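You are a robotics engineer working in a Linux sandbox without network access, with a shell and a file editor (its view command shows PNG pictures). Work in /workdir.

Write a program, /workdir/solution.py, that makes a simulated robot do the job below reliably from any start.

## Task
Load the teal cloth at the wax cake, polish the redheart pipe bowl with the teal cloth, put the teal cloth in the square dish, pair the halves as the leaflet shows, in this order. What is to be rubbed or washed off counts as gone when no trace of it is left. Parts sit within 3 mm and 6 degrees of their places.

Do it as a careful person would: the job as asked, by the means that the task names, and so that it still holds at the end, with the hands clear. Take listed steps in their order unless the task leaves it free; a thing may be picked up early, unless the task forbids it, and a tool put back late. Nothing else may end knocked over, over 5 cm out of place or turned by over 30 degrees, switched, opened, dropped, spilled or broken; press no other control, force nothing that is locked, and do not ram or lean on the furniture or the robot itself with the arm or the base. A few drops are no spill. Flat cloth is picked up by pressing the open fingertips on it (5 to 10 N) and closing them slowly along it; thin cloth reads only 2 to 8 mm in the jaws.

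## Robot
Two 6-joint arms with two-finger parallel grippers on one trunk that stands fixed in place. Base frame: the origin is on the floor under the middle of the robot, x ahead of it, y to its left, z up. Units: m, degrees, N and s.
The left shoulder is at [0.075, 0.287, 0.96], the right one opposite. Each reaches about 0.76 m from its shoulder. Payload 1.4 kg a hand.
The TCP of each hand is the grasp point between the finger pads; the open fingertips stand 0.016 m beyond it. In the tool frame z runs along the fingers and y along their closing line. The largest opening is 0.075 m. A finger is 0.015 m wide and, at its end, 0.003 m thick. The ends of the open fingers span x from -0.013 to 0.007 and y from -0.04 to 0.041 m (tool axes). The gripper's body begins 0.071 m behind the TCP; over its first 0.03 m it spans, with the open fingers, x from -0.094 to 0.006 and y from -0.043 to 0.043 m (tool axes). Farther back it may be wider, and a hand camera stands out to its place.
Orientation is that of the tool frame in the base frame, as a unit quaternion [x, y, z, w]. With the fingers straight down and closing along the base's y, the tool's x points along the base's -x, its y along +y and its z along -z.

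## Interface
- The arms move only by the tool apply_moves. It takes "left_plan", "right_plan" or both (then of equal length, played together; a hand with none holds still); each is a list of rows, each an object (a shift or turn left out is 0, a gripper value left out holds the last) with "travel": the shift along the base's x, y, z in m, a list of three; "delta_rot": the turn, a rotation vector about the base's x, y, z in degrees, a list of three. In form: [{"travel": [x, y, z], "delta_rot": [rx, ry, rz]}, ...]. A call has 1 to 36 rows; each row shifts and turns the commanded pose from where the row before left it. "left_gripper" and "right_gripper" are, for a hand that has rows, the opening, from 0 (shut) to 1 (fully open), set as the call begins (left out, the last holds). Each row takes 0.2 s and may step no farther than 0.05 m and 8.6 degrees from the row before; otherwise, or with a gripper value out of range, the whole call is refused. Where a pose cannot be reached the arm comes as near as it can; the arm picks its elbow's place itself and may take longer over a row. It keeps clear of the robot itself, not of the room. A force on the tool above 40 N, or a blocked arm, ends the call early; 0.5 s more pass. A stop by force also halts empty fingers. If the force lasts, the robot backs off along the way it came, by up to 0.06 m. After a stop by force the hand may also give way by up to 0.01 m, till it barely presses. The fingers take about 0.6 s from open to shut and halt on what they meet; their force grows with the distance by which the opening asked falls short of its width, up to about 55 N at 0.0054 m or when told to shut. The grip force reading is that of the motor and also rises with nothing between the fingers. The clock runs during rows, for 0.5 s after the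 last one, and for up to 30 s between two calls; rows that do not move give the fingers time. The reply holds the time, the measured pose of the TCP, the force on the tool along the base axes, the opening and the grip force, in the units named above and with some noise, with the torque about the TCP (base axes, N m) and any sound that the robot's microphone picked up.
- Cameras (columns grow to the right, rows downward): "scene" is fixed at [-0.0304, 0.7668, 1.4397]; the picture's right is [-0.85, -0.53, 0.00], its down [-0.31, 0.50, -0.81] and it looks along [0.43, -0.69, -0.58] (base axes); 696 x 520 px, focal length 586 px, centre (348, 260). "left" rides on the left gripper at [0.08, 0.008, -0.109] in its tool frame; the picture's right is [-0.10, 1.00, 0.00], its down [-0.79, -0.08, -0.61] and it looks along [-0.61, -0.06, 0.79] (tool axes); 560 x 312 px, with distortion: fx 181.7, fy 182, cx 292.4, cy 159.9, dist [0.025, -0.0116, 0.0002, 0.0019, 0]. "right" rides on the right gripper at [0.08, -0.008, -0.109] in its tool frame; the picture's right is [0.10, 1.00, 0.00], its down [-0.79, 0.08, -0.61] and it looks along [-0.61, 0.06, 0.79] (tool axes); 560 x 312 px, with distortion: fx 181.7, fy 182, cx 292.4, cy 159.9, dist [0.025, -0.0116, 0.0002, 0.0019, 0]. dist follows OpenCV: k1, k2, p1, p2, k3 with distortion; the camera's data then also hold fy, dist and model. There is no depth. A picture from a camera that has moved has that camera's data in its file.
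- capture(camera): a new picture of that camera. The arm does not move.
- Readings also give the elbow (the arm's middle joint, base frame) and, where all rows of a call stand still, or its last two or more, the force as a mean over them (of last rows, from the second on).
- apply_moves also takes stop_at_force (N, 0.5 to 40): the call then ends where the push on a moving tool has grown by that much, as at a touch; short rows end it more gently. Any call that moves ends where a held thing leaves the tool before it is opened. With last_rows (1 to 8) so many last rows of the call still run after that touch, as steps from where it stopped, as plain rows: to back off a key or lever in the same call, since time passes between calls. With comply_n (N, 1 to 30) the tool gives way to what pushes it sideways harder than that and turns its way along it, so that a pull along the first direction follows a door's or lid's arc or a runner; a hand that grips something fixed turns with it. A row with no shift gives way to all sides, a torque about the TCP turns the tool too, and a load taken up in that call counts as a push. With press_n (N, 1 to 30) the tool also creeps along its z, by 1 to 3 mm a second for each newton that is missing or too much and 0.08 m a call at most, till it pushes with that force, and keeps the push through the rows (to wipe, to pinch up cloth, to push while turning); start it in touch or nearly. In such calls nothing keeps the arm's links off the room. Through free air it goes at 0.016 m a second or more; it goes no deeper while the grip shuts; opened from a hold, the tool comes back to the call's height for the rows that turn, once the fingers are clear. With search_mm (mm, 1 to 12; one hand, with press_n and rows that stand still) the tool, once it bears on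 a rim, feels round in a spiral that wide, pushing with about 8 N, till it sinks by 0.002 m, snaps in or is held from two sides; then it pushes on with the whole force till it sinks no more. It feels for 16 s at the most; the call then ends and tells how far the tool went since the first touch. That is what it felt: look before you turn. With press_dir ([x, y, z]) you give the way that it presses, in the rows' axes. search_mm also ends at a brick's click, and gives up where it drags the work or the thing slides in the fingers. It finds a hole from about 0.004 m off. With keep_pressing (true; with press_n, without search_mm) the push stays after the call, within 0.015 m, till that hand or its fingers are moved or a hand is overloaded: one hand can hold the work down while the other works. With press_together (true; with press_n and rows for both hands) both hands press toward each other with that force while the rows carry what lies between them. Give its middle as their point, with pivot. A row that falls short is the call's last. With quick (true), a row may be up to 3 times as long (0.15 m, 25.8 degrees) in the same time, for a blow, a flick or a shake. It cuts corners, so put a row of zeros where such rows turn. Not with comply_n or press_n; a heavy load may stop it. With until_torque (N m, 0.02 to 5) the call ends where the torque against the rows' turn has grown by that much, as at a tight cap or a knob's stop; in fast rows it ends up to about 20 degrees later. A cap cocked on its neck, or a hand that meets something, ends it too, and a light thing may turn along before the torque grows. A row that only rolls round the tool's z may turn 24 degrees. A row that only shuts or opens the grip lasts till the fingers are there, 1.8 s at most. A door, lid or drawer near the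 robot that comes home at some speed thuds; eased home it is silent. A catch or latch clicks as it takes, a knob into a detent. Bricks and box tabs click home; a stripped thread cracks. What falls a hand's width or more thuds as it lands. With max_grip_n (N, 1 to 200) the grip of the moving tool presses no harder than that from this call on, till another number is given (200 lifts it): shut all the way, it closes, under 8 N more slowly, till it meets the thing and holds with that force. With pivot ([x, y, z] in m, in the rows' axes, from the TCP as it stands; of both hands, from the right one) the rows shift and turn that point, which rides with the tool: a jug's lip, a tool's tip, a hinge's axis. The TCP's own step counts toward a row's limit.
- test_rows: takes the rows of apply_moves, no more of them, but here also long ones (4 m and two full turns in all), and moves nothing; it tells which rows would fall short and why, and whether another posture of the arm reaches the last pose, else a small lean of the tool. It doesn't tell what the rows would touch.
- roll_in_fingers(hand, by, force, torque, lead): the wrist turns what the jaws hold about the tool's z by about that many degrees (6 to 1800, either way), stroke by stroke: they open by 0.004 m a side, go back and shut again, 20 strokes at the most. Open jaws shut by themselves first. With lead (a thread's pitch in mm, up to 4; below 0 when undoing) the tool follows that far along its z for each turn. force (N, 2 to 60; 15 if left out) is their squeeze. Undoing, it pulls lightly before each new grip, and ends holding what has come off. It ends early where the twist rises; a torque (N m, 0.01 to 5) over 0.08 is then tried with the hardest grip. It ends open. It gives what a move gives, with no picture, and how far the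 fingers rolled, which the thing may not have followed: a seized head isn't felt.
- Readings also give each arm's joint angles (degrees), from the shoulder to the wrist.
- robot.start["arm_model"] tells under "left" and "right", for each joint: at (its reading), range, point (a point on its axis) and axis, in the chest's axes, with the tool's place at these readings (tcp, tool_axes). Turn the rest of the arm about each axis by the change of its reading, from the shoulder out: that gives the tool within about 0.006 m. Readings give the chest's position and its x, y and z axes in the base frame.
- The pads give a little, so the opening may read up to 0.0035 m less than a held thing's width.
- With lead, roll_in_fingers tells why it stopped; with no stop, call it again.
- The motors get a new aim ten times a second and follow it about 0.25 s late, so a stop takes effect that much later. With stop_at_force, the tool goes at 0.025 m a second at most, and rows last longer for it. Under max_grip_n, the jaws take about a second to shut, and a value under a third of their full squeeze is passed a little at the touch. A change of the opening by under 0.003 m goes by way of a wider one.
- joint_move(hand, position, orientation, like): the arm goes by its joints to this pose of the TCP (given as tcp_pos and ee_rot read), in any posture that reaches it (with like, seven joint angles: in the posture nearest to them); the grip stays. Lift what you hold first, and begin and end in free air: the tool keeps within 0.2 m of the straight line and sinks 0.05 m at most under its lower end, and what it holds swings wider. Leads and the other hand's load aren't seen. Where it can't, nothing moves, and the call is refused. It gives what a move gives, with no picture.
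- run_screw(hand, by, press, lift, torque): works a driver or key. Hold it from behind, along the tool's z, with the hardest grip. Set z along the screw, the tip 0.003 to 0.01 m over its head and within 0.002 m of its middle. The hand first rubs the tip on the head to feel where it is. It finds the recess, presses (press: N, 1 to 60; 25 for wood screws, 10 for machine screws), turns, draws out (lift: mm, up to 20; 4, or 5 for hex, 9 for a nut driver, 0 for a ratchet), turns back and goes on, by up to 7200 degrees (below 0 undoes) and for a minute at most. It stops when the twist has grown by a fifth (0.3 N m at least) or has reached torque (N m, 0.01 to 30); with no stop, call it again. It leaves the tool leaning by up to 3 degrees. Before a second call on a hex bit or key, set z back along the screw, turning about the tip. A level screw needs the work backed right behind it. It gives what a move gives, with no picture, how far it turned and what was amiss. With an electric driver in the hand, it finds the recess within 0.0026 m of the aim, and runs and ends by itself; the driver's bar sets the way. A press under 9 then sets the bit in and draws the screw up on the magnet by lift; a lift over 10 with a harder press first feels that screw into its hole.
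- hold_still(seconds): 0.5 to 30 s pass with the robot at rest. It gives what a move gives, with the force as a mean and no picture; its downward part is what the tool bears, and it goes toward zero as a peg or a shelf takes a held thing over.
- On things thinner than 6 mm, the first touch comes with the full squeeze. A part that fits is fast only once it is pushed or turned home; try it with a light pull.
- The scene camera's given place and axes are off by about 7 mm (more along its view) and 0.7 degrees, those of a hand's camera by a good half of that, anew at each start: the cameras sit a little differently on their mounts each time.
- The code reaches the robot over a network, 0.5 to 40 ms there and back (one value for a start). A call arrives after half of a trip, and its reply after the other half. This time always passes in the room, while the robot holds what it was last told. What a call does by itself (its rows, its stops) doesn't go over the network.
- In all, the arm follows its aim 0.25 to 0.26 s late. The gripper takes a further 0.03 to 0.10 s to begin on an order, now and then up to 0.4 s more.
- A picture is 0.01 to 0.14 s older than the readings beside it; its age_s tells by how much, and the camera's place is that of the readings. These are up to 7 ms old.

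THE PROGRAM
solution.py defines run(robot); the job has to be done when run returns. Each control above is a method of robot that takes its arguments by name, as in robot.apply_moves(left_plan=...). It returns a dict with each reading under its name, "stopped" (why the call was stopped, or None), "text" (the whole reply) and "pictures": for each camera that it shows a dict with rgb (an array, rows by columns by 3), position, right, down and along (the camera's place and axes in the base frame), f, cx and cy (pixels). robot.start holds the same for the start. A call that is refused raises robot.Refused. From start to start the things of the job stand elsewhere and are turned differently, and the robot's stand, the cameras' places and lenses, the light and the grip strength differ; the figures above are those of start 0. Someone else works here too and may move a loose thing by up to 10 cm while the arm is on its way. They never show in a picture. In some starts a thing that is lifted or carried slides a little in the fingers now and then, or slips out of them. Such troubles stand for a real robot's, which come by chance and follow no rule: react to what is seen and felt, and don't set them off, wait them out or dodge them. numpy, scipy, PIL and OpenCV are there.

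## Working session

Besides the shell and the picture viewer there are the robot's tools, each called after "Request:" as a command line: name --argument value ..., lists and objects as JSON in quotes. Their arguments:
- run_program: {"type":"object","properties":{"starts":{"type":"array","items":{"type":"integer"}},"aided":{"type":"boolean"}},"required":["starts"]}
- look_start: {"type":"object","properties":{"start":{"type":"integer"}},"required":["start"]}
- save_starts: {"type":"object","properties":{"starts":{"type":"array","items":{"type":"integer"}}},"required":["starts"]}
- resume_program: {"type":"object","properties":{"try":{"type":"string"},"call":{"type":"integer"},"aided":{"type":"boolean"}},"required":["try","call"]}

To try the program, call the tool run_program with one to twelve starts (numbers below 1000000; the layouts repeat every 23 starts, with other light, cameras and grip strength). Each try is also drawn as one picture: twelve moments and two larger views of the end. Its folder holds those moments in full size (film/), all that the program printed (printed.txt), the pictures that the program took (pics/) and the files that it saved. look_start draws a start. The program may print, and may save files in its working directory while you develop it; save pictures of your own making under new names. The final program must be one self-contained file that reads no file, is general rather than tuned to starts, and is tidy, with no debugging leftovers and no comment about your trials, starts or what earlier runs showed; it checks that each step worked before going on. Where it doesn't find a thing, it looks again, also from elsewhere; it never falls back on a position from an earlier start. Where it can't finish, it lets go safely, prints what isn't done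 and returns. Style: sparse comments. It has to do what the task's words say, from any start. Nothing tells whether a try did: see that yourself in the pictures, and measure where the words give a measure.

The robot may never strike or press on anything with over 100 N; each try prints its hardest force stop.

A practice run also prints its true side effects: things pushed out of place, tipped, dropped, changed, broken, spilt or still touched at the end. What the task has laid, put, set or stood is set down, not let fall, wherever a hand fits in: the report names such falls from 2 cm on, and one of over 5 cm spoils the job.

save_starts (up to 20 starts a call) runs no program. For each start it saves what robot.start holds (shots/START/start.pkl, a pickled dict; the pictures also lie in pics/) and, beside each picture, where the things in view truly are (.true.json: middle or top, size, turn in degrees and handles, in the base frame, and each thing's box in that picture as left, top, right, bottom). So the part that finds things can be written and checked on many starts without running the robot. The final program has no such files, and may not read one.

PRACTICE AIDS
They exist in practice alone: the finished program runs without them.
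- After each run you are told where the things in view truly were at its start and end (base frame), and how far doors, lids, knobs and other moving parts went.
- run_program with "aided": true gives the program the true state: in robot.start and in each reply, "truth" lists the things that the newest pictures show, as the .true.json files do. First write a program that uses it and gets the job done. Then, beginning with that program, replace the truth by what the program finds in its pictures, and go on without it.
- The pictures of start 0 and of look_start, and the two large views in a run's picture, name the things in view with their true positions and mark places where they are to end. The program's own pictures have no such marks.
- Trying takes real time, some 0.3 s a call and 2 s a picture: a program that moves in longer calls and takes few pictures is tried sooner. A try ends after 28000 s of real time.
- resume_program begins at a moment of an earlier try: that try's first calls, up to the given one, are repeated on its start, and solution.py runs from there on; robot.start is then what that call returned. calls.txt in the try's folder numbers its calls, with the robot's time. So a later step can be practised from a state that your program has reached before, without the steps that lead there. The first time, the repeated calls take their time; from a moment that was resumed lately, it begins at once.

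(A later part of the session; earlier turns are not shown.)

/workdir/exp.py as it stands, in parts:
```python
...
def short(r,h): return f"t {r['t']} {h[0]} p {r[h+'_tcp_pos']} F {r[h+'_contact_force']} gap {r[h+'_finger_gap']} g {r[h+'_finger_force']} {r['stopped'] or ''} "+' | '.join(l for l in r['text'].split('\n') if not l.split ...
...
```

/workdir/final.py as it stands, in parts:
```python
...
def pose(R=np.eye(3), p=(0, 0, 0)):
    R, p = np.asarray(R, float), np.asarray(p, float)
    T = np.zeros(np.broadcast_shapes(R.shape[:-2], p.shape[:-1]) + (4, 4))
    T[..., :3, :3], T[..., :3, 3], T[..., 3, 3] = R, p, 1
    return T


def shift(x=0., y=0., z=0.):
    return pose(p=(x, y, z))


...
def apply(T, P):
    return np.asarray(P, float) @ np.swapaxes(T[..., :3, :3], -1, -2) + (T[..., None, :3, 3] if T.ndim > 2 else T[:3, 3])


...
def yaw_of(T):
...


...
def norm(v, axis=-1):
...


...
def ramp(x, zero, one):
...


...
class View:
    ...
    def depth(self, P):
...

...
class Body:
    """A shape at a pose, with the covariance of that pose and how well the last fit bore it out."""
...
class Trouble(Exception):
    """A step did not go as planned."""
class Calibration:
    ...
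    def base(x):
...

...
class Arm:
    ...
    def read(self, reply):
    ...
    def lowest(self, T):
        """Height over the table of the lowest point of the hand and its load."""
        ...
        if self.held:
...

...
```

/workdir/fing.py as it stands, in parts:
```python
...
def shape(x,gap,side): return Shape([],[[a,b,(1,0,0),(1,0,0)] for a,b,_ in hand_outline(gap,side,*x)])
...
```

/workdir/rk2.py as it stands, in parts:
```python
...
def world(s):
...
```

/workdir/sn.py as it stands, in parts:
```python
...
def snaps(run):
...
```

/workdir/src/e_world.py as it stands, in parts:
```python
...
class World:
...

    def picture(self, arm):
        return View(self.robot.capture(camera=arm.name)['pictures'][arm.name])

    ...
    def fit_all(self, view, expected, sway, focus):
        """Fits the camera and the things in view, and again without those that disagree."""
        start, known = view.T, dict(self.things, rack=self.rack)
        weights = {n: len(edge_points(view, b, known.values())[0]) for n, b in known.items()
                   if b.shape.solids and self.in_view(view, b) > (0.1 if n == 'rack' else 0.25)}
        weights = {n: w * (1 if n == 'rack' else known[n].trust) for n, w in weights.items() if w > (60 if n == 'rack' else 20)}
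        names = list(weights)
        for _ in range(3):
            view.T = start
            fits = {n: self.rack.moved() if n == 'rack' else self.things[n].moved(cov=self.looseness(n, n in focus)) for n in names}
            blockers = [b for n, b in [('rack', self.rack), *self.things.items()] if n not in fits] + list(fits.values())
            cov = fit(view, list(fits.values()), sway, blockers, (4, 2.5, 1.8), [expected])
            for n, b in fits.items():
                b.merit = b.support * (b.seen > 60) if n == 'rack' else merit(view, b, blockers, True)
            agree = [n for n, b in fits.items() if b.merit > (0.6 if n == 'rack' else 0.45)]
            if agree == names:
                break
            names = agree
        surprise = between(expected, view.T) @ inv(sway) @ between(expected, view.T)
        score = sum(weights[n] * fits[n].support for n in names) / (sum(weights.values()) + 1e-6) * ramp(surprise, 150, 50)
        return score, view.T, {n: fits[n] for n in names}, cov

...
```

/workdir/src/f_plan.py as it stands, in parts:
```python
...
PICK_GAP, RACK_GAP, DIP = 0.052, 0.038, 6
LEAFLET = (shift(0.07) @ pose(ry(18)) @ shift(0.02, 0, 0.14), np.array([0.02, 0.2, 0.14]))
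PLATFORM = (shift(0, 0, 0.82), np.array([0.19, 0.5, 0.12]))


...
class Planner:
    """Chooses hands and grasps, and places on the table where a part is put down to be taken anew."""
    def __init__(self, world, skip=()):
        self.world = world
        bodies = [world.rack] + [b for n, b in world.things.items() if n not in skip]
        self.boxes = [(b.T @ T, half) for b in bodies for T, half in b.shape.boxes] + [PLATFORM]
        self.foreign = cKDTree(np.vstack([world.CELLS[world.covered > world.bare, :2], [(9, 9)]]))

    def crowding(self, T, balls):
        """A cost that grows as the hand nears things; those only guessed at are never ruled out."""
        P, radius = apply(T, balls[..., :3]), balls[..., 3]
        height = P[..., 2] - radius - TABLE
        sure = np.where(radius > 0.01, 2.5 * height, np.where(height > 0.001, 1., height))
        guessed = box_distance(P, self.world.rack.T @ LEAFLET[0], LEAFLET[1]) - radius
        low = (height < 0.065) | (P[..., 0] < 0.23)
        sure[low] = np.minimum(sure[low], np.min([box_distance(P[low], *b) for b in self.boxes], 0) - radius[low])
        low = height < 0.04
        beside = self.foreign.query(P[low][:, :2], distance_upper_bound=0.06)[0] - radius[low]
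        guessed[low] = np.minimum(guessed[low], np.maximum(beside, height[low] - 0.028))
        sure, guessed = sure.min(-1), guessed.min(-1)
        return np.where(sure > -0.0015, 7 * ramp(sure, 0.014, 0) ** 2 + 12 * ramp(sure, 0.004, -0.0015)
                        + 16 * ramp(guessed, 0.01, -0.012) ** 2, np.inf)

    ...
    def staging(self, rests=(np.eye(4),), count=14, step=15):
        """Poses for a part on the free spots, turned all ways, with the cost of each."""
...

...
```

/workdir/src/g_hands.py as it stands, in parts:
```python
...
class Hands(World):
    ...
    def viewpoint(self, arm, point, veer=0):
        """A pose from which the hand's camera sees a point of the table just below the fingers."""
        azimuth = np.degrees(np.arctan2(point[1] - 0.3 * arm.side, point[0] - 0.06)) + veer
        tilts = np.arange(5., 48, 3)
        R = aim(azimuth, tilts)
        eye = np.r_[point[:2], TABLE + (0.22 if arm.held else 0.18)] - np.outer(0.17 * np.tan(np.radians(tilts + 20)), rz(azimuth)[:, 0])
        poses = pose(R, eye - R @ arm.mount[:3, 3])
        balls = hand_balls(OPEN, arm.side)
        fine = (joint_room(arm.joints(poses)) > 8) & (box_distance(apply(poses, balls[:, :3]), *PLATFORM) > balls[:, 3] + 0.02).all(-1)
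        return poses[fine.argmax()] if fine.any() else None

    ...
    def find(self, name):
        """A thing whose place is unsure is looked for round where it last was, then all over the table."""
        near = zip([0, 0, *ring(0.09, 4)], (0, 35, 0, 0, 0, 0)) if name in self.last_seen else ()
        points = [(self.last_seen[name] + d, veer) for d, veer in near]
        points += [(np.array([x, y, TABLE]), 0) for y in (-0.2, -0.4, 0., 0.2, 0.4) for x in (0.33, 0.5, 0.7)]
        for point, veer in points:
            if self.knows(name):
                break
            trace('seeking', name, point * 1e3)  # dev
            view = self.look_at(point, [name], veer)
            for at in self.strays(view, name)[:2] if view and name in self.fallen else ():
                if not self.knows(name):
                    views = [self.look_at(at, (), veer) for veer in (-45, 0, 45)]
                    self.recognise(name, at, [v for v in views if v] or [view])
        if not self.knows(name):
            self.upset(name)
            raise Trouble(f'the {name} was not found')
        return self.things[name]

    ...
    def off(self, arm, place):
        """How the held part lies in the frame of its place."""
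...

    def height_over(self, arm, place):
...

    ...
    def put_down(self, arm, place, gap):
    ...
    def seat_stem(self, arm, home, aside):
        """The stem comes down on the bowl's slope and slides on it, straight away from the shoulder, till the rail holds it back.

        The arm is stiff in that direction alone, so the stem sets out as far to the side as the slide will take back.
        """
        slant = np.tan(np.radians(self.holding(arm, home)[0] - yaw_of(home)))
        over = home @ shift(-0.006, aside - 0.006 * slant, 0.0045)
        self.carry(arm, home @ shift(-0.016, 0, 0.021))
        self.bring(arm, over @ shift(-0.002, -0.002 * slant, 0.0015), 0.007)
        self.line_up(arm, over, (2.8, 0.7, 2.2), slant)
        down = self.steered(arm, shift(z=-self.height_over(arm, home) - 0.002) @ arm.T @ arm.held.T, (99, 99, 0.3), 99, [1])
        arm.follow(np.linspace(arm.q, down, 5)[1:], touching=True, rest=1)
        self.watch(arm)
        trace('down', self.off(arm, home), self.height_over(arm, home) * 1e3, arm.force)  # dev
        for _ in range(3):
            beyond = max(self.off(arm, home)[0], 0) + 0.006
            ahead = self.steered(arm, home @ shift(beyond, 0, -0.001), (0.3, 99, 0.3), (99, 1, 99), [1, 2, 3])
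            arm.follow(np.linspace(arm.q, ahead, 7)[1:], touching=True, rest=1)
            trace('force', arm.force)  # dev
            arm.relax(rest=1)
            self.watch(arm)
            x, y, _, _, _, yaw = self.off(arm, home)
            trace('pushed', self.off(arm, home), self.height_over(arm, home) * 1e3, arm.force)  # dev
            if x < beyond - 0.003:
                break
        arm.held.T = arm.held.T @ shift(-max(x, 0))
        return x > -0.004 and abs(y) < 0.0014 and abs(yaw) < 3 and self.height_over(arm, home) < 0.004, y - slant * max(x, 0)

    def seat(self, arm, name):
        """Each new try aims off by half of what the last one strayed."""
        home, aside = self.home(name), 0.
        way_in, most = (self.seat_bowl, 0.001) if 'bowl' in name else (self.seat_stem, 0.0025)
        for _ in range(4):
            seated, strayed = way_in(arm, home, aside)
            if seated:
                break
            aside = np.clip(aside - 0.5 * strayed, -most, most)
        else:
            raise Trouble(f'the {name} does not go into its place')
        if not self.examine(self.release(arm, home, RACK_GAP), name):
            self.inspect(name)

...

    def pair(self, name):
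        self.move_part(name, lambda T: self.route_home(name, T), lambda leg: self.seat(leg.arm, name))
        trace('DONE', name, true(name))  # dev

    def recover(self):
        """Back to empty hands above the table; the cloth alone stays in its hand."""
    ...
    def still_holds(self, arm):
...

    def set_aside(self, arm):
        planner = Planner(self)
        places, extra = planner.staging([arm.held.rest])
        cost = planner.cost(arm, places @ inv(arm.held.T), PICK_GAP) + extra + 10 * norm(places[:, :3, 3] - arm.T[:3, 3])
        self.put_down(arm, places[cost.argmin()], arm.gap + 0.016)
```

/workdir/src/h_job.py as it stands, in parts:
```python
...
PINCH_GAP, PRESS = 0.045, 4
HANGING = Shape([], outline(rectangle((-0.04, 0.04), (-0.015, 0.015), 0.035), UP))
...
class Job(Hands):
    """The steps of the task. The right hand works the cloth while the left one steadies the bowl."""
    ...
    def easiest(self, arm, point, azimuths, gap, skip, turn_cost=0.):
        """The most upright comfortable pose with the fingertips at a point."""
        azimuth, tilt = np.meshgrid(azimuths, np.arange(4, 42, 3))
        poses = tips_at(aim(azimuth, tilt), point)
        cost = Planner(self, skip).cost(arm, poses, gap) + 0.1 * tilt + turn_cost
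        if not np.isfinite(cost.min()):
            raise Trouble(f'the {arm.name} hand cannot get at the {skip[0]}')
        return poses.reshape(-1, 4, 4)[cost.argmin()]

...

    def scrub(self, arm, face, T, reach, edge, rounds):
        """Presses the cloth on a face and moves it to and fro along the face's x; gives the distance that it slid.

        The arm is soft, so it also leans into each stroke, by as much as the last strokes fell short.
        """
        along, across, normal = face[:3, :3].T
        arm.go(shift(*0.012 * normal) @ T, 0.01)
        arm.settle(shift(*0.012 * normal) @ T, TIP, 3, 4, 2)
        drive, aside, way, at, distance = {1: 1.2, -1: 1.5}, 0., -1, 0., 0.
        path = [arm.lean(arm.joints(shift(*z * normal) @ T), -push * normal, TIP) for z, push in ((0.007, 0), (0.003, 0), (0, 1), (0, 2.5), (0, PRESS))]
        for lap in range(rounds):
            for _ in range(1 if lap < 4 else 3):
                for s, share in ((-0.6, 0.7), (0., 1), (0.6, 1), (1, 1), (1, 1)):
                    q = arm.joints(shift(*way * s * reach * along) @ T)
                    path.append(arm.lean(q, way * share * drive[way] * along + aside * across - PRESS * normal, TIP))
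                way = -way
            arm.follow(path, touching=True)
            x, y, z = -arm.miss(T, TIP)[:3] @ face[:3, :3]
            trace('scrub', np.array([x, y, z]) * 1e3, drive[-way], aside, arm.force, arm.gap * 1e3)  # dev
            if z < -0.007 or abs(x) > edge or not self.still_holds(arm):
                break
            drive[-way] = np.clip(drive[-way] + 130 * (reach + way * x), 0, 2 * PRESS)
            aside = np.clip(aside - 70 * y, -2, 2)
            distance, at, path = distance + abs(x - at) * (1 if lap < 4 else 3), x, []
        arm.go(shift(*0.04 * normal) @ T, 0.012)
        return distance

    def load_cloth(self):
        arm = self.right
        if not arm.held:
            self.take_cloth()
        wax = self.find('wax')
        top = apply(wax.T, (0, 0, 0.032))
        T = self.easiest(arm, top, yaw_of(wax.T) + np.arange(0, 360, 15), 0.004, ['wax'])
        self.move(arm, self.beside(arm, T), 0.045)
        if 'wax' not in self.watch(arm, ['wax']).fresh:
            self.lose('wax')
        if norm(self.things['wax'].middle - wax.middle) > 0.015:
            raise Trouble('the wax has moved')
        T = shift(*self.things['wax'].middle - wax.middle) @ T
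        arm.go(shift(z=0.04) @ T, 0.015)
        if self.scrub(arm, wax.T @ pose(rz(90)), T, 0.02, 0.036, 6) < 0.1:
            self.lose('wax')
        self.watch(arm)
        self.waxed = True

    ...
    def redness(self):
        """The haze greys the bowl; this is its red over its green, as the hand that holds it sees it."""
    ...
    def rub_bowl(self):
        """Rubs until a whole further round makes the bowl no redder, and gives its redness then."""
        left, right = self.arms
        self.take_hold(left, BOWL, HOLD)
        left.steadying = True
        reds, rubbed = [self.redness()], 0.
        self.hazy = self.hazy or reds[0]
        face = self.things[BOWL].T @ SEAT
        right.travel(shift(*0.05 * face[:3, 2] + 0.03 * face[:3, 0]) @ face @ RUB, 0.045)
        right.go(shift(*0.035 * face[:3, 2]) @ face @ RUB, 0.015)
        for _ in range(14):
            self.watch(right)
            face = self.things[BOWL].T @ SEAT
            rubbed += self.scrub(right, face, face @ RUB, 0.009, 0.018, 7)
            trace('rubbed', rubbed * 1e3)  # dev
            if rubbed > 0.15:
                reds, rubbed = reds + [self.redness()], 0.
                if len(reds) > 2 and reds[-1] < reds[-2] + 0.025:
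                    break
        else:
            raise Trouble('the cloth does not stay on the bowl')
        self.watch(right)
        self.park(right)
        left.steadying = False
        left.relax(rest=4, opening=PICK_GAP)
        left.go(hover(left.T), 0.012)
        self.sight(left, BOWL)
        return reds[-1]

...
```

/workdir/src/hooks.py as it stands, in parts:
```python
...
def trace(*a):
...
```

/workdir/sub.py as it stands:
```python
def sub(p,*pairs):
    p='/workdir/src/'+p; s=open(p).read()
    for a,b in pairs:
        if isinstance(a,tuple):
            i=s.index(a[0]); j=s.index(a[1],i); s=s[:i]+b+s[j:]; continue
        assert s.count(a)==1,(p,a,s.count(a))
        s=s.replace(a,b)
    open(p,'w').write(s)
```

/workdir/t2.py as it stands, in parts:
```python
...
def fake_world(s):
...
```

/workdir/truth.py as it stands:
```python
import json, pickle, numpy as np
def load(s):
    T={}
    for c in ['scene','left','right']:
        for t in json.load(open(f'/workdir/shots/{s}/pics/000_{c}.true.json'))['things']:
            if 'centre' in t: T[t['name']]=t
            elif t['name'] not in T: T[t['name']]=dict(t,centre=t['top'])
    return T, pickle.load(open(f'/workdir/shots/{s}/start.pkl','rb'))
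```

View /workdir/v/a.jpg

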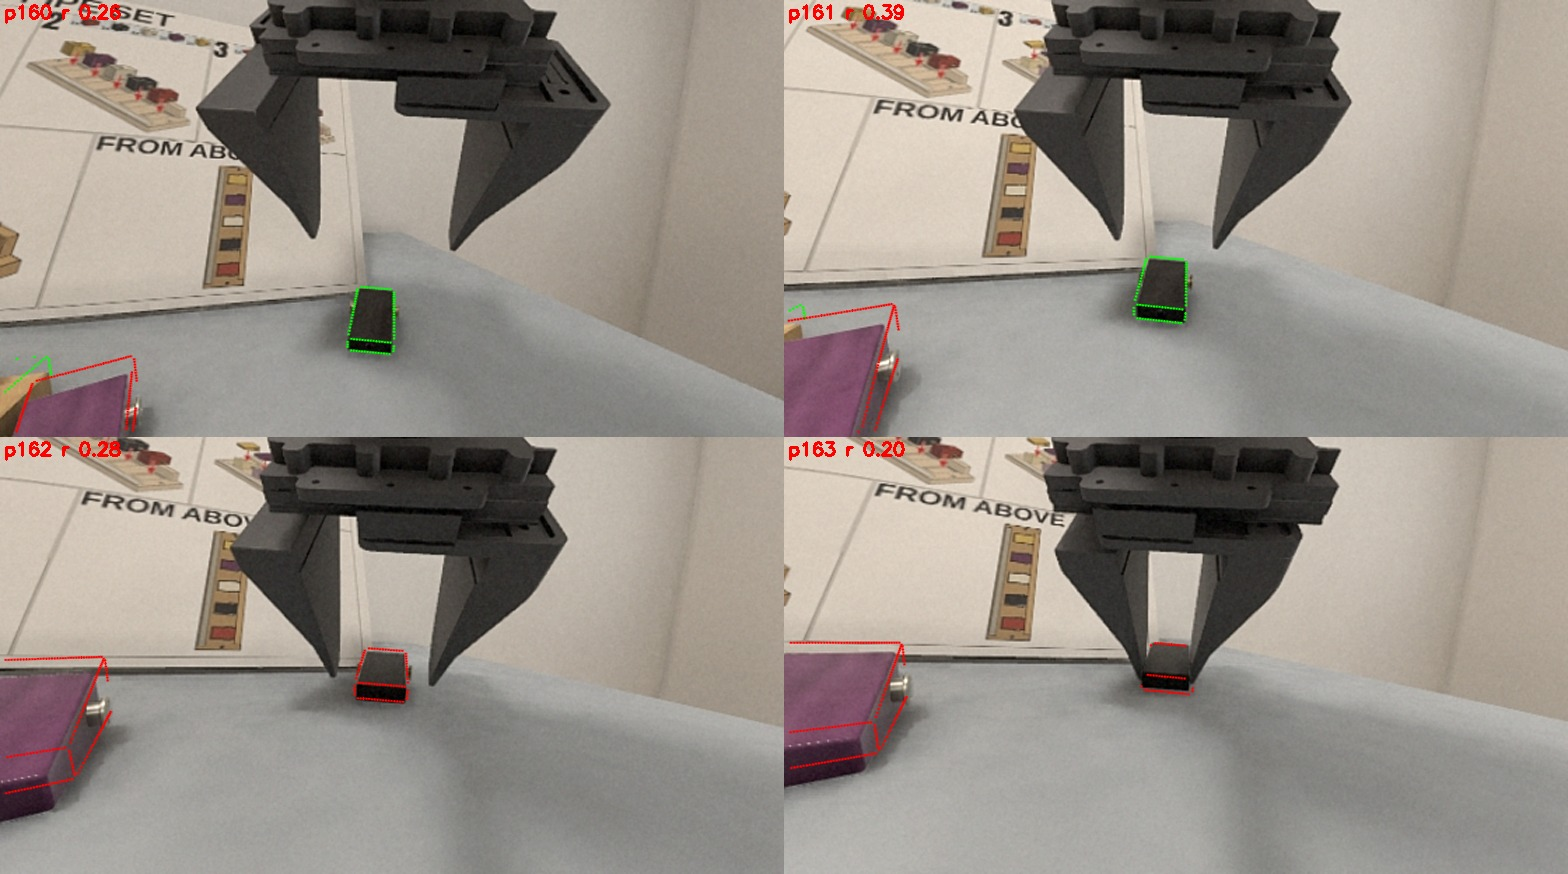

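```bash
cd /workdir && python - <<'E'
from sub import sub
sub('e_world.py',
("""        weights = {n: w * (1 if n == 'rack' else known[n].trust) for n, w in weights.items() if w > (60 if n == 'rack' else 20)}
""","""        weights = {n: w if n == 'rack' else min(w, 110) * known[n].trust * (1 + (n in focus)) * ramp(view.depth(known[n].middle), 0.035, 0.1)
                   for n, w in weights.items() if w > (60 if n == 'rack' else 20)}
"""))
E
grep -v "survey" runs/033_start39/trace.txt | cut -c1-150 | awk '!/ scrub /{print; c=0} / scrub /{c++; if (c<=3) print}' | head -120
```

```text
2 p0 t3 rack [593.2 14.6 739.9] [np.float64(0.73)]
33 p14 t61 bench [inf] 0.00
33 p14 t61 LEG redheart bowl right True 10.00 tilt 27.00 gap 52.00 [410.0 150.0] -105.00
37 p16 t70 reach 0.03 True 0.96 [-0.5 -0.3 0.5 -0.2 0.1 0.2]
39 p17 t74 reach 0.00 True 0.94 [0.7 -0.2 1.8 0.2 -0.3 -0.0]
41 p17 t78 shut 25.70
42 p18 t78 in hand [-0.7 -0.1 -0.6 -0.3 -0.0 -0.4]
47 p20 t91 down [-1.7 0.8 5.4 -0.2 -0.1 -0.5] 5.31
49 p21 t94 down [-3.2 0.9 -0.1 -0.1 0.2 -0.9] -0.17
52 p22 t98 bench [0.0] 0.00
61 p24 t119 pinch 3.40 tilt 4.00 [-3.1 -3.1 10.5] [-0.6 0.2 1.2 -0.1 0.2 0.4]
69 p26 t136 scrub [-23.5 -0.9 1.8] 1.50 0.00 [7.5 2.3 1.6] 3.40
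70 p26 t138 scrub [23.5 1.4 0.7] 1.20 0.06 [-7.2 -2.0 5.0] 3.40
71 p26 t140 scrub [-19.5 -2.0 1.7] 1.04 -0.04 [6.5 1.9 2.3] 3.40
82 p29 t167 reach 0.03 True 0.95 [2.3 -0.4 1.5 -0.1 -0.6 1.3]
85 p30 t171 reach 0.00 True 0.89 [2.9 -0.3 1.5 -0.1 -0.4 0.3]
88 p30 t176 shut 25.40
89 p31 t176 red [42.2 46.6 50.0 53.9 58.0]
94 p32 t191 scrub [-4.7 3.3 -1.1] 1.50 0.00 [-5.2 -10.3 5.8] 3.40
95 p32 t193 scrub [19.6 0.9 -2.7] 1.20 -0.23 [5.8 3.6 -2.1] 3.40
96 p32 t195 rubbed 4.71
99 p33 t201 scrub [-7.6 8.5 -2.1] 1.50 0.00 [-5.5 -8.7 5.6] 3.40
100 p33 t203 scrub [22.4 -1.1 -5.7] 1.20 -0.60 [6.1 4.8 -0.4] 3.40
101 p33 t205 rubbed 12.29
104 p34 t211 scrub [-8.0 6.5 -2.1] 1.50 0.00 [-5.7 -9.3 5.3] 3.40
105 p34 t213 scrub [22.3 -0.3 -6.0] 1.20 -0.46 [6.3 5.1 -1.3] 3.40
106 p34 t215 rubbed 20.31
109 p35 t221 scrub [-7.5 6.7 -2.2] 1.50 0.00 [-5.7 -9.0 4.6] 3.40
110 p35 t223 scrub [26.1 -0.2 -9.2] 1.20 -0.47 [5.1 4.5 -3.4] 3.40
111 p35 t226 rubbed 27.82
114 p36 t232 scrub [-8.8 6.8 -2.1] 1.50 0.00 [-5.9 -8.7 5.1] 3.40
115 p36 t233 scrub [25.2 -0.8 -8.2] 1.20 -0.47 [4.5 4.5 -1.9] 3.40
116 p36 t236 rubbed 36.63
119 p37 t242 scrub [-9.0 7.7 -2.1] 1.50 0.00 [-7.1 -8.6 4.1] 3.40
120 p37 t243 scrub [28.5 -3.0 -10.8] 1.20 -0.54 [5.6 5.2 -3.2] 3.40
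121 p37 t246 rubbed 45.65
124 p38 t252 scrub [-9.0 6.3 -2.1] 1.50 0.00 [-6.3 -8.6 4.5] 3.10
125 p38 t254 scrub [27.4 1.2 -11.6] 1.20 -0.44 [6.0 5.1 -3.6] 3.10
126 p38 t256 rubbed 54.66
129 p39 t262 scrub [-11.5 8.7 -2.1] 1.50 0.00 [-6.0 -8.9 4.3] 3.10
130 p39 t264 scrub [25.6 -3.7 -9.8] 1.20 -0.61 [5.9 5.3 -2.8] 3.10
131 p39 t266 rubbed 66.16
134 p40 t272 scrub [-10.4 9.9 -2.0] 1.50 0.00 [-5.5 -9.0 5.1] 3.10
135 p40 t274 scrub [24.0 -3.9 -8.6] 1.20 -0.69 [4.9 3.8 -2.7] 3.10
136 p40 t276 rubbed 76.55
139 p41 t282 scrub [-10.6 6.4 -2.5] 1.50 0.00 [-7.0 -9.3 3.8] 3.10
140 p41 t284 scrub [28.8 -5.6 -11.8] 1.20 -0.45 [4.9 5.4 -4.0] 3.10
141 p41 t286 rubbed 87.12
144 p42 t292 scrub [-11.3 9.0 -2.1] 1.50 0.00 [-5.9 -8.9 3.9] 3.10
145 p42 t294 scrub [24.3 -2.4 -9.7] 1.20 -0.63 [4.3 4.8 -3.1] 3.10
146 p42 t296 rubbed 98.43
149 p43 t302 scrub [-9.8 6.9 -2.7] 1.50 0.00 [-5.5 -8.0 3.4] 3.40
150 p43 t304 scrub [24.0 -3.6 -10.0] 1.20 -0.49 [4.6 5.5 -3.1] 3.40
151 p43 t306 rubbed 108.25
154 p44 t312 scrub [-10.5 9.3 -2.4] 1.50 0.00 [-5.8 -9.3 4.3] 3.40
155 p44 t314 scrub [23.0 -3.8 -9.3] 1.20 -0.65 [3.7 5.9 -3.9] 3.40
156 p44 t316 rubbed 118.74
159 p45 t322 scrub [8.2 10.3 -8.2] 1.50 0.00 [-5.2 -12.7 4.8] 3.40
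160 p45 t325 rubbed 118.74
160 p45 t325 TROUBLE the cloth does not stay on the bowl
163 p45 t331 bench [0.0] 0.00
168 p47 t342 reach 0.03 True 0.98 [1.8 0.2 1.1 0.1 -0.5 1.0]
170 p48 t345 reach 0.00 True 0.90 [1.6 -1.6 0.8 -0.3 -0.6 -0.4]
171 p48 t348 shut 25.70
172 p49 t348 red [83.2 93.0 98.2 102.7 109.2]
178 p50 t364 scrub [-5.8 0.9 -1.4] 1.50 0.00 [-8.8 -11.9 6.4] 3.10
179 p50 t366 scrub [13.4 -3.0 -0.8] 1.20 -0.06 [6.9 6.2 0.2] 3.10
180 p50 t367 scrub [-6.7 0.8 -0.8] 1.92 0.15 [-8.1 -10.7 5.3] 3.10
185 p50 t382 rubbed 234.09
186 p51 t382 red [85.4 93.3 98.4 102.7 108.9]
189 p52 t390 scrub [-6.3 0.3 -2.0] 1.50 0.00 [-8.1 -10.1 5.2] 3.10
190 p52 t391 scrub [13.4 -3.0 -1.7] 1.20 -0.02 [5.3 7.2 0.9] 3.10
191 p52 t393 scrub [-6.2 2.3 -1.5] 1.85 0.19 [-7.8 -10.7 6.1] 3.10
196 p52 t408 rubbed 235.22
197 p53 t408 red [83.2 92.8 98.9 103.6 109.6]
203 p55 t421 seeking dish [219.5 -278.5 756.0]
203 p55 t421 seeking dish [219.5 -278.5 756.0]
203 p55 t421 seeking dish [309.5 -278.5 756.0]
207 p56 t432 seeking dish [219.5 -188.5 756.0]
207 p56 t432 seeking dish [129.5 -278.5 756.0]
207 p56 t432 seeking dish [219.5 -368.5 756.0]
207 p56 t432 seeking dish [330.0 -200.0 740.0]
210 p57 t442 seeking dish [500.0 -200.0 740.0]
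212 p58 t445 seeking dish [700.0 -200.0 740.0]
214 p59 t449 seeking dish [330.0 -400.0 740.0]
217 p60 t458 seeking dish [500.0 -400.0 740.0]
221 p61 t469 seeking dish [700.0 -400.0 740.0]
224 p62 t479 seeking dish [330.0 0.0 740.0]
227 p63 t489 seeking dish [500.0 0.0 740.0]
229 p64 t492 seeking dish [700.0 0.0 740.0]
231 p65 t495 seeking dish [330.0 200.0 740.0]
233 p66 t499 seeking dish [500.0 200.0 740.0]
235 p67 t504 seeking dish [700.0 200.0 740.0]
237 p68 t506 seeking dish [330.0 400.0 740.0]
239 p69 t511 seeking dish [500.0 400.0 740.0]
242 p70 t517 seeking dish [700.0 400.0 740.0]
244 p71 t521 TROUBLE the dish was not found
244 p71 t521 seeking dish [224.7 -267.2 756.0]
244 p71 t521 seeking dish [224.7 -267.2 756.0]
244 p71 t521 seeking dish [314.7 -267.2 756.0]
246 p72 t529 seeking dish [224.7 -177.2 756.0]
246 p72 t529 seeking dish [134.7 -267.2 756.0]
246 p72 t529 seeking dish [224.7 -357.2 756.0]
246 p72 t529 seeking dish [330.0 -200.0 740.0]
248 p73 t532 seeking dish [500.0 -200.0 740.0]
250 p74 t535 seeking dish [700.0 -200.0 740.0]
252 p75 t537 seeking dish [330.0 -400.0 740.0]
255 p76 t547 seeking dish [500.0 -400.0 740.0]
259 p77 t558 seeking dish [700.0 -400.0 740.0]
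262 p78 t568 seeking dish [330.0 0.0 740.0]
265 p79 t578 seeking dish [500.0 0.0 740.0]
267 p80 t582 seeking dish [700.0 0.0 740.0]
269 p81 t584 seeking dish [330.0 200.0 740.0]
271 p82 t589 seeking dish [500.0 200.0 740.0]
273 p83 t594 seeking dish [700.0 200.0 740.0]
275 p84 t596 seeking dish [330.0 400.0 740.0]
277 p85 t602 seeking dish [500.0 400.0 740.0]
280 p86 t608 seeking dish [700.0 400.0 740.0]
282 p87 t611 TROUBLE the dish was not found
282 p87 t611 seeking dish [225.1 -267.1 756.0]
```

View /workdir/runs/033_start39/film.png

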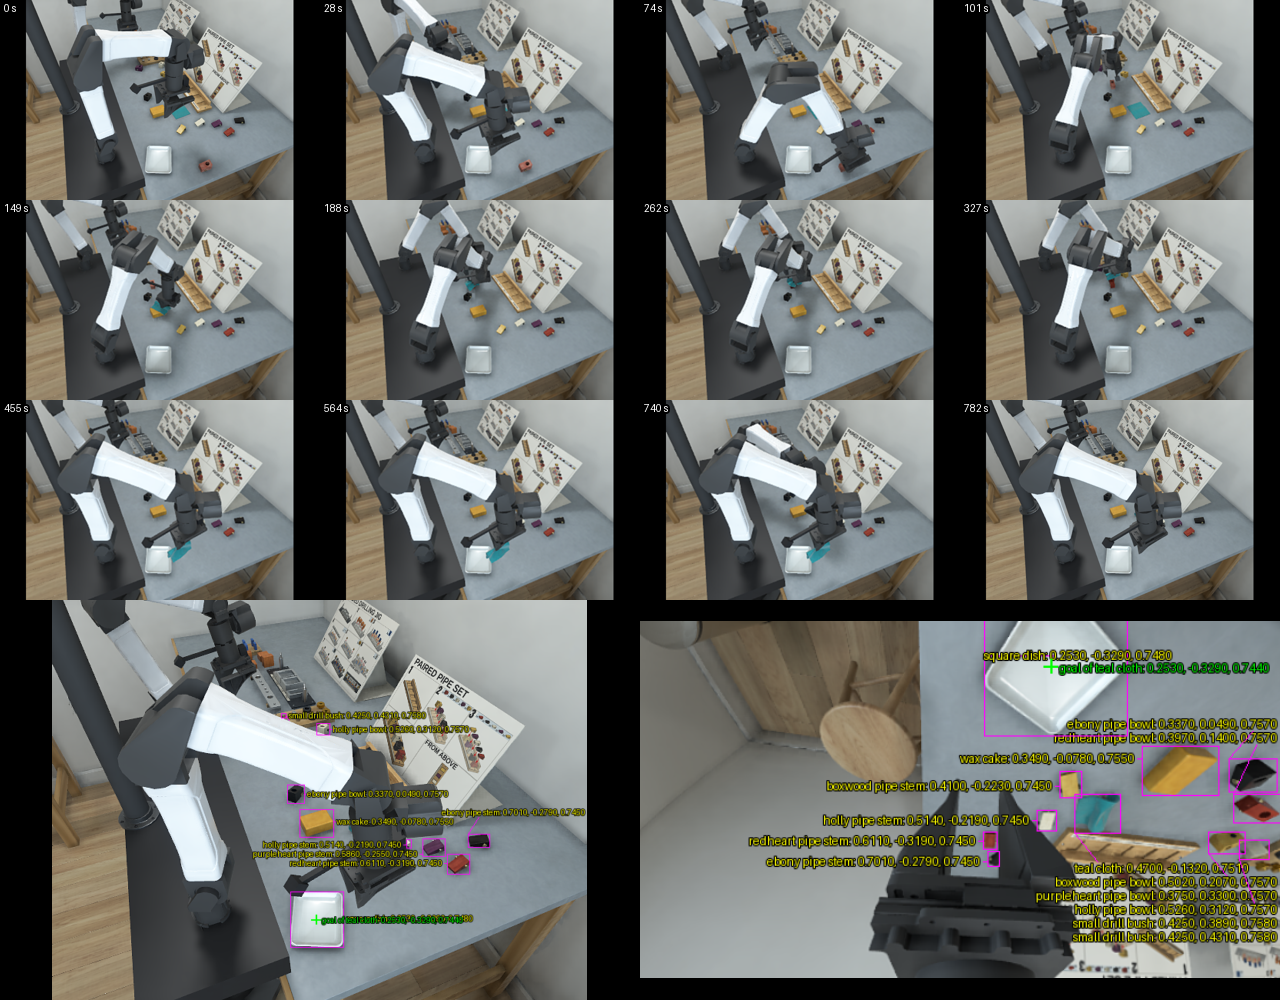

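```bash
cd /workdir; for r in runs/024* runs/026* runs/029* runs/033*; do [ -f $r/trace.txt ] && awk -v r=${r#runs/} '/ red \[/{red=1} / scrub /{ if(red){ s=$0; sub(/.*scrub \[/,"",s); split(s,a," "); n++; if (n<=7) printf "%s%s/%s ", (n==1? "\n" r " ":""), a[1], a[4]}}' $r/trace.txt; done; echo; python - <<'E'
import sys; sys.path[:0]=['/workdir','/workdir/src']
from sn import *
import truth
np.set_printoptions(precision=0,suppress=True)
for s in range(23):
    t=truth.load(s)[0]; print(s,np.array(t['square dish']['centre'][:2])*1e3,t['square dish']['yaw'],'wax',np.array(t['wax cake']['centre'][:2])*1e3,end=' | ' if s%2==0 else '\n')
print()
for run in ('033_start39','033_start42'):
    log,S=snaps(run)
    for k,s in enumerate(S[:16],1):
        if 'dish' in s['things'] and 'dish' in s['fresh']:
            T,su,m,t=s['things']['dish']; print(run,k,T[:2,3]*1e3,round(yaw_of(T)),round(su,2),round(m,2),round(t,2))
E
python sn.py 033_start39 "[11,12,13,14,55,56]" 3 0.95
```

```text
024_start35 -6.1/1.50 10.1/1.20 -7.6/1.87 10.4/1.06 -8.4/2.05 7.2/0.87 -8.3/2.13 
024_start40 -6.4/1.50 10.4/1.20 -7.4/1.84 12.2/1.02 -8.4/2.05 8.9/0.60 -8.1/2.13 
024_start41 -8.9/1.50 13.5/1.20 -9.2/1.51 9.4/0.62 -8.4/1.49 10.4/0.56 -8.8/1.57 
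024_start45 -6.7/1.50 13.7/1.20 -7.9/1.80 12.2/0.59 -7.6/1.94 11.0/0.17 -8.1/2.12 
029_start34 -7.7/1.50 6.2/1.20 -7.5/1.66 6.8/1.57 -8.1/1.85 9.2/1.86 -9.2/1.98 
029_start58 -7.4/1.50 11.8/1.20 -8.3/1.71 10.0/0.83 -8.6/1.81 8.5/0.70 -9.3/1.86 
033_start25 -8.4/1.50 8.5/1.20 -8.4/1.58 8.7/1.27 -7.4/1.65 9.7/1.31 -9.0/1.87 
033_start38 -5.8/1.50 7.0/1.20 -7.4/1.91 9.7/1.45 -7.9/2.12 9.3/1.37 -8.6/2.26 
033_start39 -4.7/1.50 19.6/1.20 -7.6/1.50 22.4/1.20 -8.0/1.50 22.3/1.20 -7.5/1.50 
033_start42 -6.5/1.50 9.4/1.20 -8.3/1.82 7.5/1.15 -7.9/1.91 13.2/1.35 -9.8/2.06 
033_start43 -7.4/1.50 10.4/1.20 -9.3/1.71 10.4/1.02 -7.5/1.68 14.0/0.83 -9.7/1.88 
033_start44 -2.1/1.50 5.3/1.20 -4.1/2.40 6.2/1.68 -7.2/3.03 7.2/2.04 -8.9/3.27 
0 [ 270. -134.] -99.0 wax [ 429. -115.] | 1 [ 303. -307.] -101.0 wax [ 380. -147.]
2 [ 324. -382.] -88.0 wax [329. -25.] | 3 [ 242. -234.] -108.0 wax [360. -96.]
4 [ 255. -246.] -116.0 wax [ 371. -106.] | 5 [ 257. -294.] -76.0 wax [ 282. -156.]
6 [ 316. -407.] -88.0 wax [ 464. -251.] | 7 [ 234. -270.] 100.0 wax [ 392. -110.]
8 [ 270. -346.] -128.0 wax [ 340. -102.] | 9 [ 251. -319.] 98.0 wax [ 342. -136.]
10 [ 282. -328.] -99.0 wax [324. -91.] | 11 [ 278. -335.] -92.0 wax [399. -82.]
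12 [ 300. -188.] 104.0 wax [420. -44.] | 13 [ 244. -274.] -99.0 wax [354. -43.]
14 [ 255. -343.] -89.0 wax [ 329. -226.] | 15 [ 309. -258.] -108.0 wax [340. -95.]
16 [ 253. -329.] -114.0 wax [349. -78.] | 17 [ 283. -323.] 93.0 wax [ 298. -135.]
18 [ 310. -319.] -107.0 wax [363. -99.] | 19 [ 236. -232.] -99.0 wax [359. -13.]
20 [ 345. -360.] -93.0 wax [ 316. -150.] | 21 [ 312. -307.] -92.0 wax [ 371. -146.]
22 [ 316. -332.] -83.0 wax [ 352. -163.] | 
033_start39 7 [ 219. -279.] 155 0.5 0.47 0.47
033_start42 7 [ 238. -221.] 81 0.96 0.96 0.96
```

View /workdir/v/a.jpg

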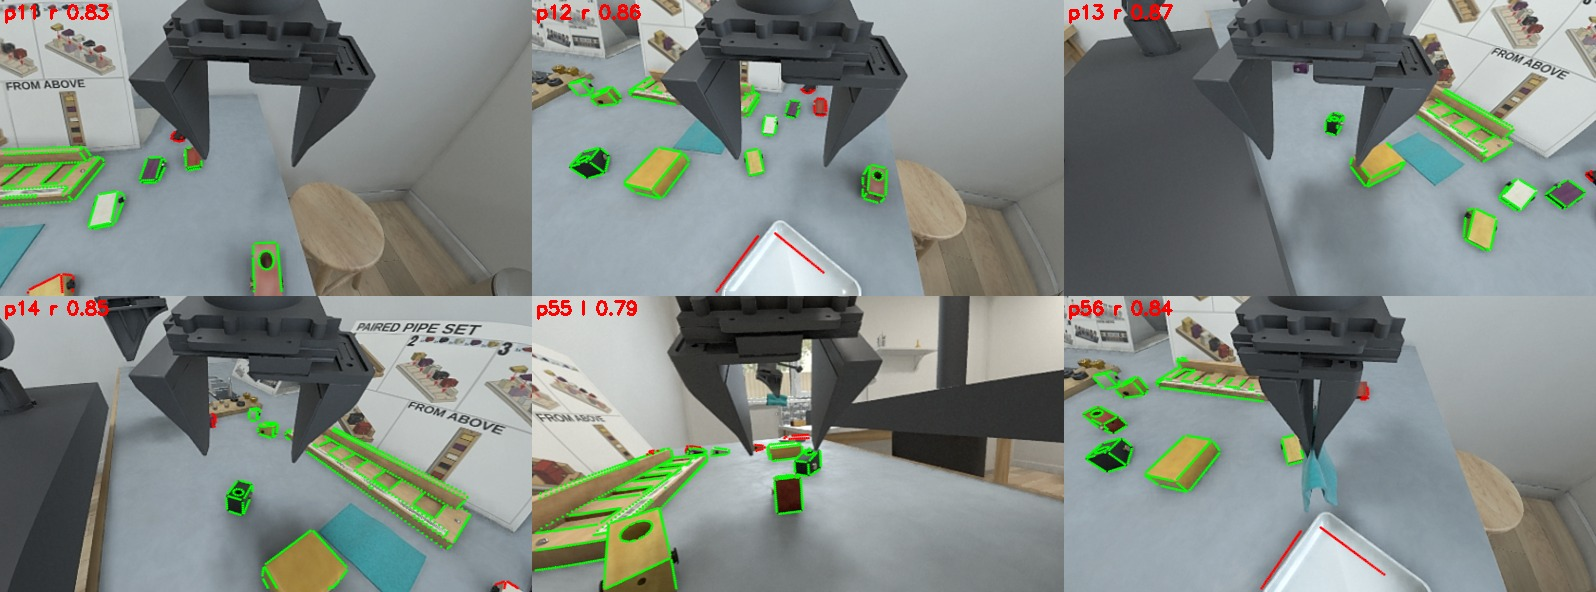

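```bash
cd /workdir && grep -n "def hand_balls" -A22 src/b_shapes.py; grep -n "'dish'" src/b_shapes.py; cat t2.py | head -40; python - <<'E'
import sys; sys.path[:0]=['/workdir','/workdir/src']
import dev
log=dev.load('033_start38')
for i in (592,596,599):
    t=log[i][2]['text']; print([l for l in t.split('\n') if 'short' in l or 'reach' in l])
log=dev.load('029_start58')
print(set(l[:230] for x in log if 'text' in x[2] for l in x[2]['text'].split('\n') if 'short' in l or 'reach' in l))
E
```

```text
169:def hand_balls(gap, side):
170-    """Balls (x, y, z, radius) that stand for the hand in clearance checks; the camera comes last."""
171-    finger = np.array([(5, 14, 1.5), (-4, 14, 1.5), (4, 4, 2.3), (-12, 4, 2.3), (2, -12, 4), (-12, -12, 4), (-25, -12, 4),
172-                       (-2, -32, 8), (-21, -32, 8), (-40, -32, 8), (-6, -55, 13), (-30, -55, 13), (-55, -55, 13), (-80, -62, 13)]) / 1000
173-    balls = [(x, s * (gap / 2 + r), z, r) for x, z, r in finger for s in (1, -1)]
174-    balls += [(x, y, -0.092, 0.025) for x in (-0.018, -0.07) for y in (-0.028, 0.028)]
175-    balls += [(-0.044, 0, -0.14, 0.04), (0.015, 0, -0.125, 0.012), (0.048, 0, -0.117, 0.012), (0.08, side * 0.008, -0.109, 0.017)]
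176-    return np.array(balls)
113:SHAPES = {'bowl': half_block('bowl'), 'stem': half_block('stem'), 'rack': rack_shape(), 'dish': dish_shape(),
from surv import *
from f_plan import *
import time
def fake_world(s):
    T,st=TR.load(s); f=type('F',(),{'start':st})(); w=World(f); c=np.array(T['teal cloth']['centre'])
    w.rack=Body(SHAPES['rack'],on_table(c[0]+.13,c[1]+.108),material='wood')
    for n in PARTS+['wax','dish']: w.things[n]=Body(SHAPES[n.split()[-1]],tpose(T[tname(n)]))
    P=w.CELLS; w.bare[:]=(P[:,0]>.19)&(P[:,1]>w.rack.T[1,3]-.46)
    if 'bush board' in T: pass
    return w,T
if __name__=='__main__':
  for s in map(int,sys.argv[1:]):
    w,T=fake_world(s); o=[]; t=time.time()
    for n in PARTS:
        wood,kind=n.split(); home=w.rack.T@POCKETS[wood]@(SEAT if kind=='stem' else np.eye(4)); txt=n[:3]+kind[0].upper()
        for leg in range(5):
            p=Planner(w,[n,wood+' bowl'] if kind=='stem' else [n]); r=p.route_home(kind,w.things[n].T,home)
            if not np.isfinite(r.cost): txt+=' NONE'; break
            arm,g,to,last,total=r; G=g.T
            if leg==0: txt+=f'[{total:.0f}]'
            txt+=f" {arm.name[0]}{'E' if g.width>.04 else '+' if G[0,0]<0 else '-'}{np.degrees(np.arcsin(G[2,0]*-1)):.0f}{'S' if .03<g.width<.04 else ''}{'n' if g.gap<.05 else ''}"; w.things[n].T=to
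            if last: break
        w.things[n].T=home; o+=[txt] if 'NONE' in txt or float(txt.split('[')[1].split(']')[0])>23 or 'E' in txt or 'n' in txt else []
    print(s,f'{time.time()-t:.0f}s',' | '.join(o))
["right hand out of reach, approached as far as the arm can: row 22 (row 22: the arm would meet the robot's body; short by 0.01 m and 1.0 degrees)"]
["right hand out of reach, approached as far as the arm can: row 2 (row 2: the arm would meet the robot's body; short by 0.006 m and 5.0 degrees)"]
["right hand out of reach, approached as far as the arm can: row 19 (row 19: the arm would meet the robot's body; short by 0.008 m and 1.0 degrees)"]
{"left hand out of reach, approached as far as the arm can: row 1 (row 1: the arm would meet the robot's body; short by 0.049 m and 1.0 degrees)", "left hand out of reach, approached as far as the arm can: row 1 (row 1: the arm would meet the robot's body; short by 0.047 m and 1.0 degrees)", "left hand out of reach, approached as far as the arm can: row 1 (row 1: the arm would meet the robot's body; short by 0.05 m and 1.0 degrees)", "left hand out of reach, approached as far as the arm can: row 1 (row 1: the arm would meet the robot's body; short by 0.048 m and 1.0 degrees)", "left hand out of reach, approached as far as the arm can: row 15 (row 15: the arm would meet the robot's body; short by 0.008 m and 1.0 degrees)"}
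```

```bash
cd /workdir && python - <<'E'
from sub import sub
sub('f_plan.py',
("""PLATFORM = (shift(0, 0, 0.82), np.array([0.19, 0.5, 0.12]))
""",""),
("for T, half in b.shape.boxes] + [PLATFORM]","for T, half in b.shape.boxes] + [world.platform()]"),
("(P[..., 0] < 0.23)","(P[..., 0] < 0.27)"))
sub('e_world.py',
("""    def picture(self, arm):""",'''    def platform(self):
        """A box round the robot's own platform."""
        return self.calibration.base(self.calibration.x) @ shift(z=0.82), np.array([0.19, 0.5, 0.12])

    def picture(self, arm):'''))
sub('g_hands.py',
(("        tilts = np.arange(5., 48, 3)","        poses = pose(R, eye"),
"""        tilts = np.r_[5:48:3, 2:-32:-3]
        R, height = aim(azimuth, tilts), (0.22 if arm.held else 0.18) + 0.0012 * np.maximum(5 - tilts, 0)
        eye = np.r_[point[:2], TABLE] + np.outer(height, UP) - np.outer(0.17 * np.tan(np.radians(tilts + 20)), rz(azimuth)[:, 0])
"""),
("*PLATFORM) > balls[:, 3] + 0.02)","*self.platform()) > balls[:, 3] + 0.015)"),
("for x in (0.33, 0.5, 0.7)]","for x in (0.25, 0.36, 0.52, 0.7)]"),
(("""            x, y, _, _, _, yaw = self.off(arm, home)""","""    def seat(self, arm, name):"""),
"""            (x, y, _, _, _, yaw), height = self.off(arm, home), self.height_over(arm, home)
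            trace('pushed', self.off(arm, home), height * 1e3, arm.force)  # dev
            if x < beyond - 0.003:
                # The rail and the bowl tell better than the camera how deep the stem lies in the fingers.
                arm.held.T = arm.held.T @ shift(-x, 0, -height)
                return x > -0.004 and abs(y) < 0.0014 and abs(yaw) < 3 and height < 0.004, y - slant * x
            if height > 0.0045:
                break
        # It rides on top of the rail, so it reaches farther ahead than it seemed to.
        arm.held.T = arm.held.T @ shift(0.005, 0, 0)
        return False, 0.

"""),
("""    def pair(self, name):
""","""    def pair(self, name):
        if any(arm.held for arm in self.arms):
            self.recover()
"""))
s=open('src/g_hands.py').read()
i=s.index("    def set_aside(self, arm):")
s=s[:i]+'''    def set_aside(self, arm):
        """Lays the part down as it lay before, or tipped a little where the hand cannot do that."""
        planner, held, tips = Planner(self), arm.held, np.array([0, 12, -12, 24, -24])
        rests = held.rest @ inv(held.T) @ pose(ry(tips)) @ held.T
        rests[:, 2, 3] -= apply(rests, held.shape.corners)[..., 2].min(1)
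        places, extra = planner.staging(rests)
        cost = planner.cost(arm, places @ inv(held.T), PICK_GAP) + extra + np.resize(np.abs(tips), len(places))
        if not np.isfinite(cost.min()):
            raise Trouble(f'there is no place to lay the {held.name}')
        self.put_down(arm, places[(cost + 10 * norm(places[:, :3, 3] - arm.T[:3, 3])).argmin()], arm.gap + 0.016)
'''
open('src/g_hands.py','w').write(s)
sub('h_job.py',
("np.meshgrid(azimuths, np.arange(4, 42, 3))","np.meshgrid(azimuths, np.arange(-32, 42, 3))"),
("+ 0.1 * tilt + turn_cost","+ np.maximum(0.1 * tilt, -0.2 * tilt) + turn_cost"),
("def scrub(self, arm, face, T, reach, edge, rounds):","def scrub(self, arm, face, T, reach, edge, rounds, drive):"),
("""The arm is soft, so it also leans into each stroke, by as much as the last strokes fell short.""",
 """The arm is soft, so it also leans, by the forces in drive (aside, forth, back), which are tuned stroke by stroke."""),
("drive, aside, way, at, distance = {1: 1.2, -1: 1.5}, 0., -1, 0., 0.","way, at, distance = -1, 0., 0."),
("+ aside * across","+ drive[0] * across"),
(("            trace('scrub'","            distance, at, path"),
"""            trace('scrub', np.array([x, y, z]) * 1e3, drive[-way], drive[0], arm.force, arm.gap * 1e3)  # dev
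            drive[-way] = np.clip(drive[-way] + np.clip(130 * (reach + way * x), -1, 1), -0.8, 2 * PRESS)
            drive[0] = np.clip(drive[0] - 70 * y, -2, 2)
            if z < -0.007 or abs(x) > edge or not self.still_holds(arm):
                break
"""),
("T, 0.02, 0.036, 6) < 0.1","T, 0.02, 0.036, 6, [0., 1.2, 1.5]) < 0.1"),
("reds, rubbed = [self.redness()], 0.","reds, rubbed, drive = [self.redness()], 0., [0., 0.9, 1.7]"),
("0.009, 0.018, 7)","0.009, 0.018, 7, drive)"))
E
cat > t8.py <<'E'
from t2 import *
import h_job
from h_job import *
np.set_printoptions(precision=0,suppress=True)
def job(s):
    w,T=fake_world(s); j=Job.__new__(Job); j.__dict__.update(w.__dict__); return j,T
if __name__=='__main__':
    j,T=job(0); arm=j.right
    for held in (None,1):
        arm.held=held and Body(HANGING,shift(*TIP))
        for y in (-.45,-.33,-.2,-.1,0,.1):
            o=[]
            for x in (.2,.22,.24,.26,.28,.3,.33,.36):
                V=j.viewpoint(arm,np.array([x,y,TABLE]))
                o.append('   -   ' if V is None else f'{np.degrees(np.arcsin(np.clip(norm(V[:2,2])*np.sign(V[0,2]),-1,1))):4.0f}/{arm.lowest(V)*1e3:2.0f}')
            print(held,y,*o)
E
python t8.py
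```

```text
None -0.45    -     -22/66  -13/62   -7/61    2/62    5/63    5/63    5/63
None -0.33  -28/71  -22/66  -16/63  -10/61   -4/61    2/62    5/63    5/63
None -0.2    -     -22/66  -16/63   -7/61   -1/61    5/63    5/63    5/63
None -0.1    -       -     -13/62   -4/61    2/62    5/63    5/63    5/63
None 0    -       -       -      -1/61    5/63    5/63    5/63    5/63
None 0.1    -       -       -      -1/61    5/63    5/63    5/63    8/67
1 -0.45    -      -7/61   -4/63   -1/65    2/65    5/64    5/64    5/64
1 -0.33   -7/61   -7/61   -7/61   -4/63   -1/65    5/64    5/64    5/64
1 -0.2    -      -7/61   -7/61   -1/65    2/65    5/64    5/64    5/64
1 -0.1    -       -      -4/63   -1/65    5/64    5/64    5/64    5/64
1 0    -       -       -       2/65    5/64    5/64    5/64    5/64
1 0.1    -       -       -       -       5/64    5/64    8/67   11/70
```

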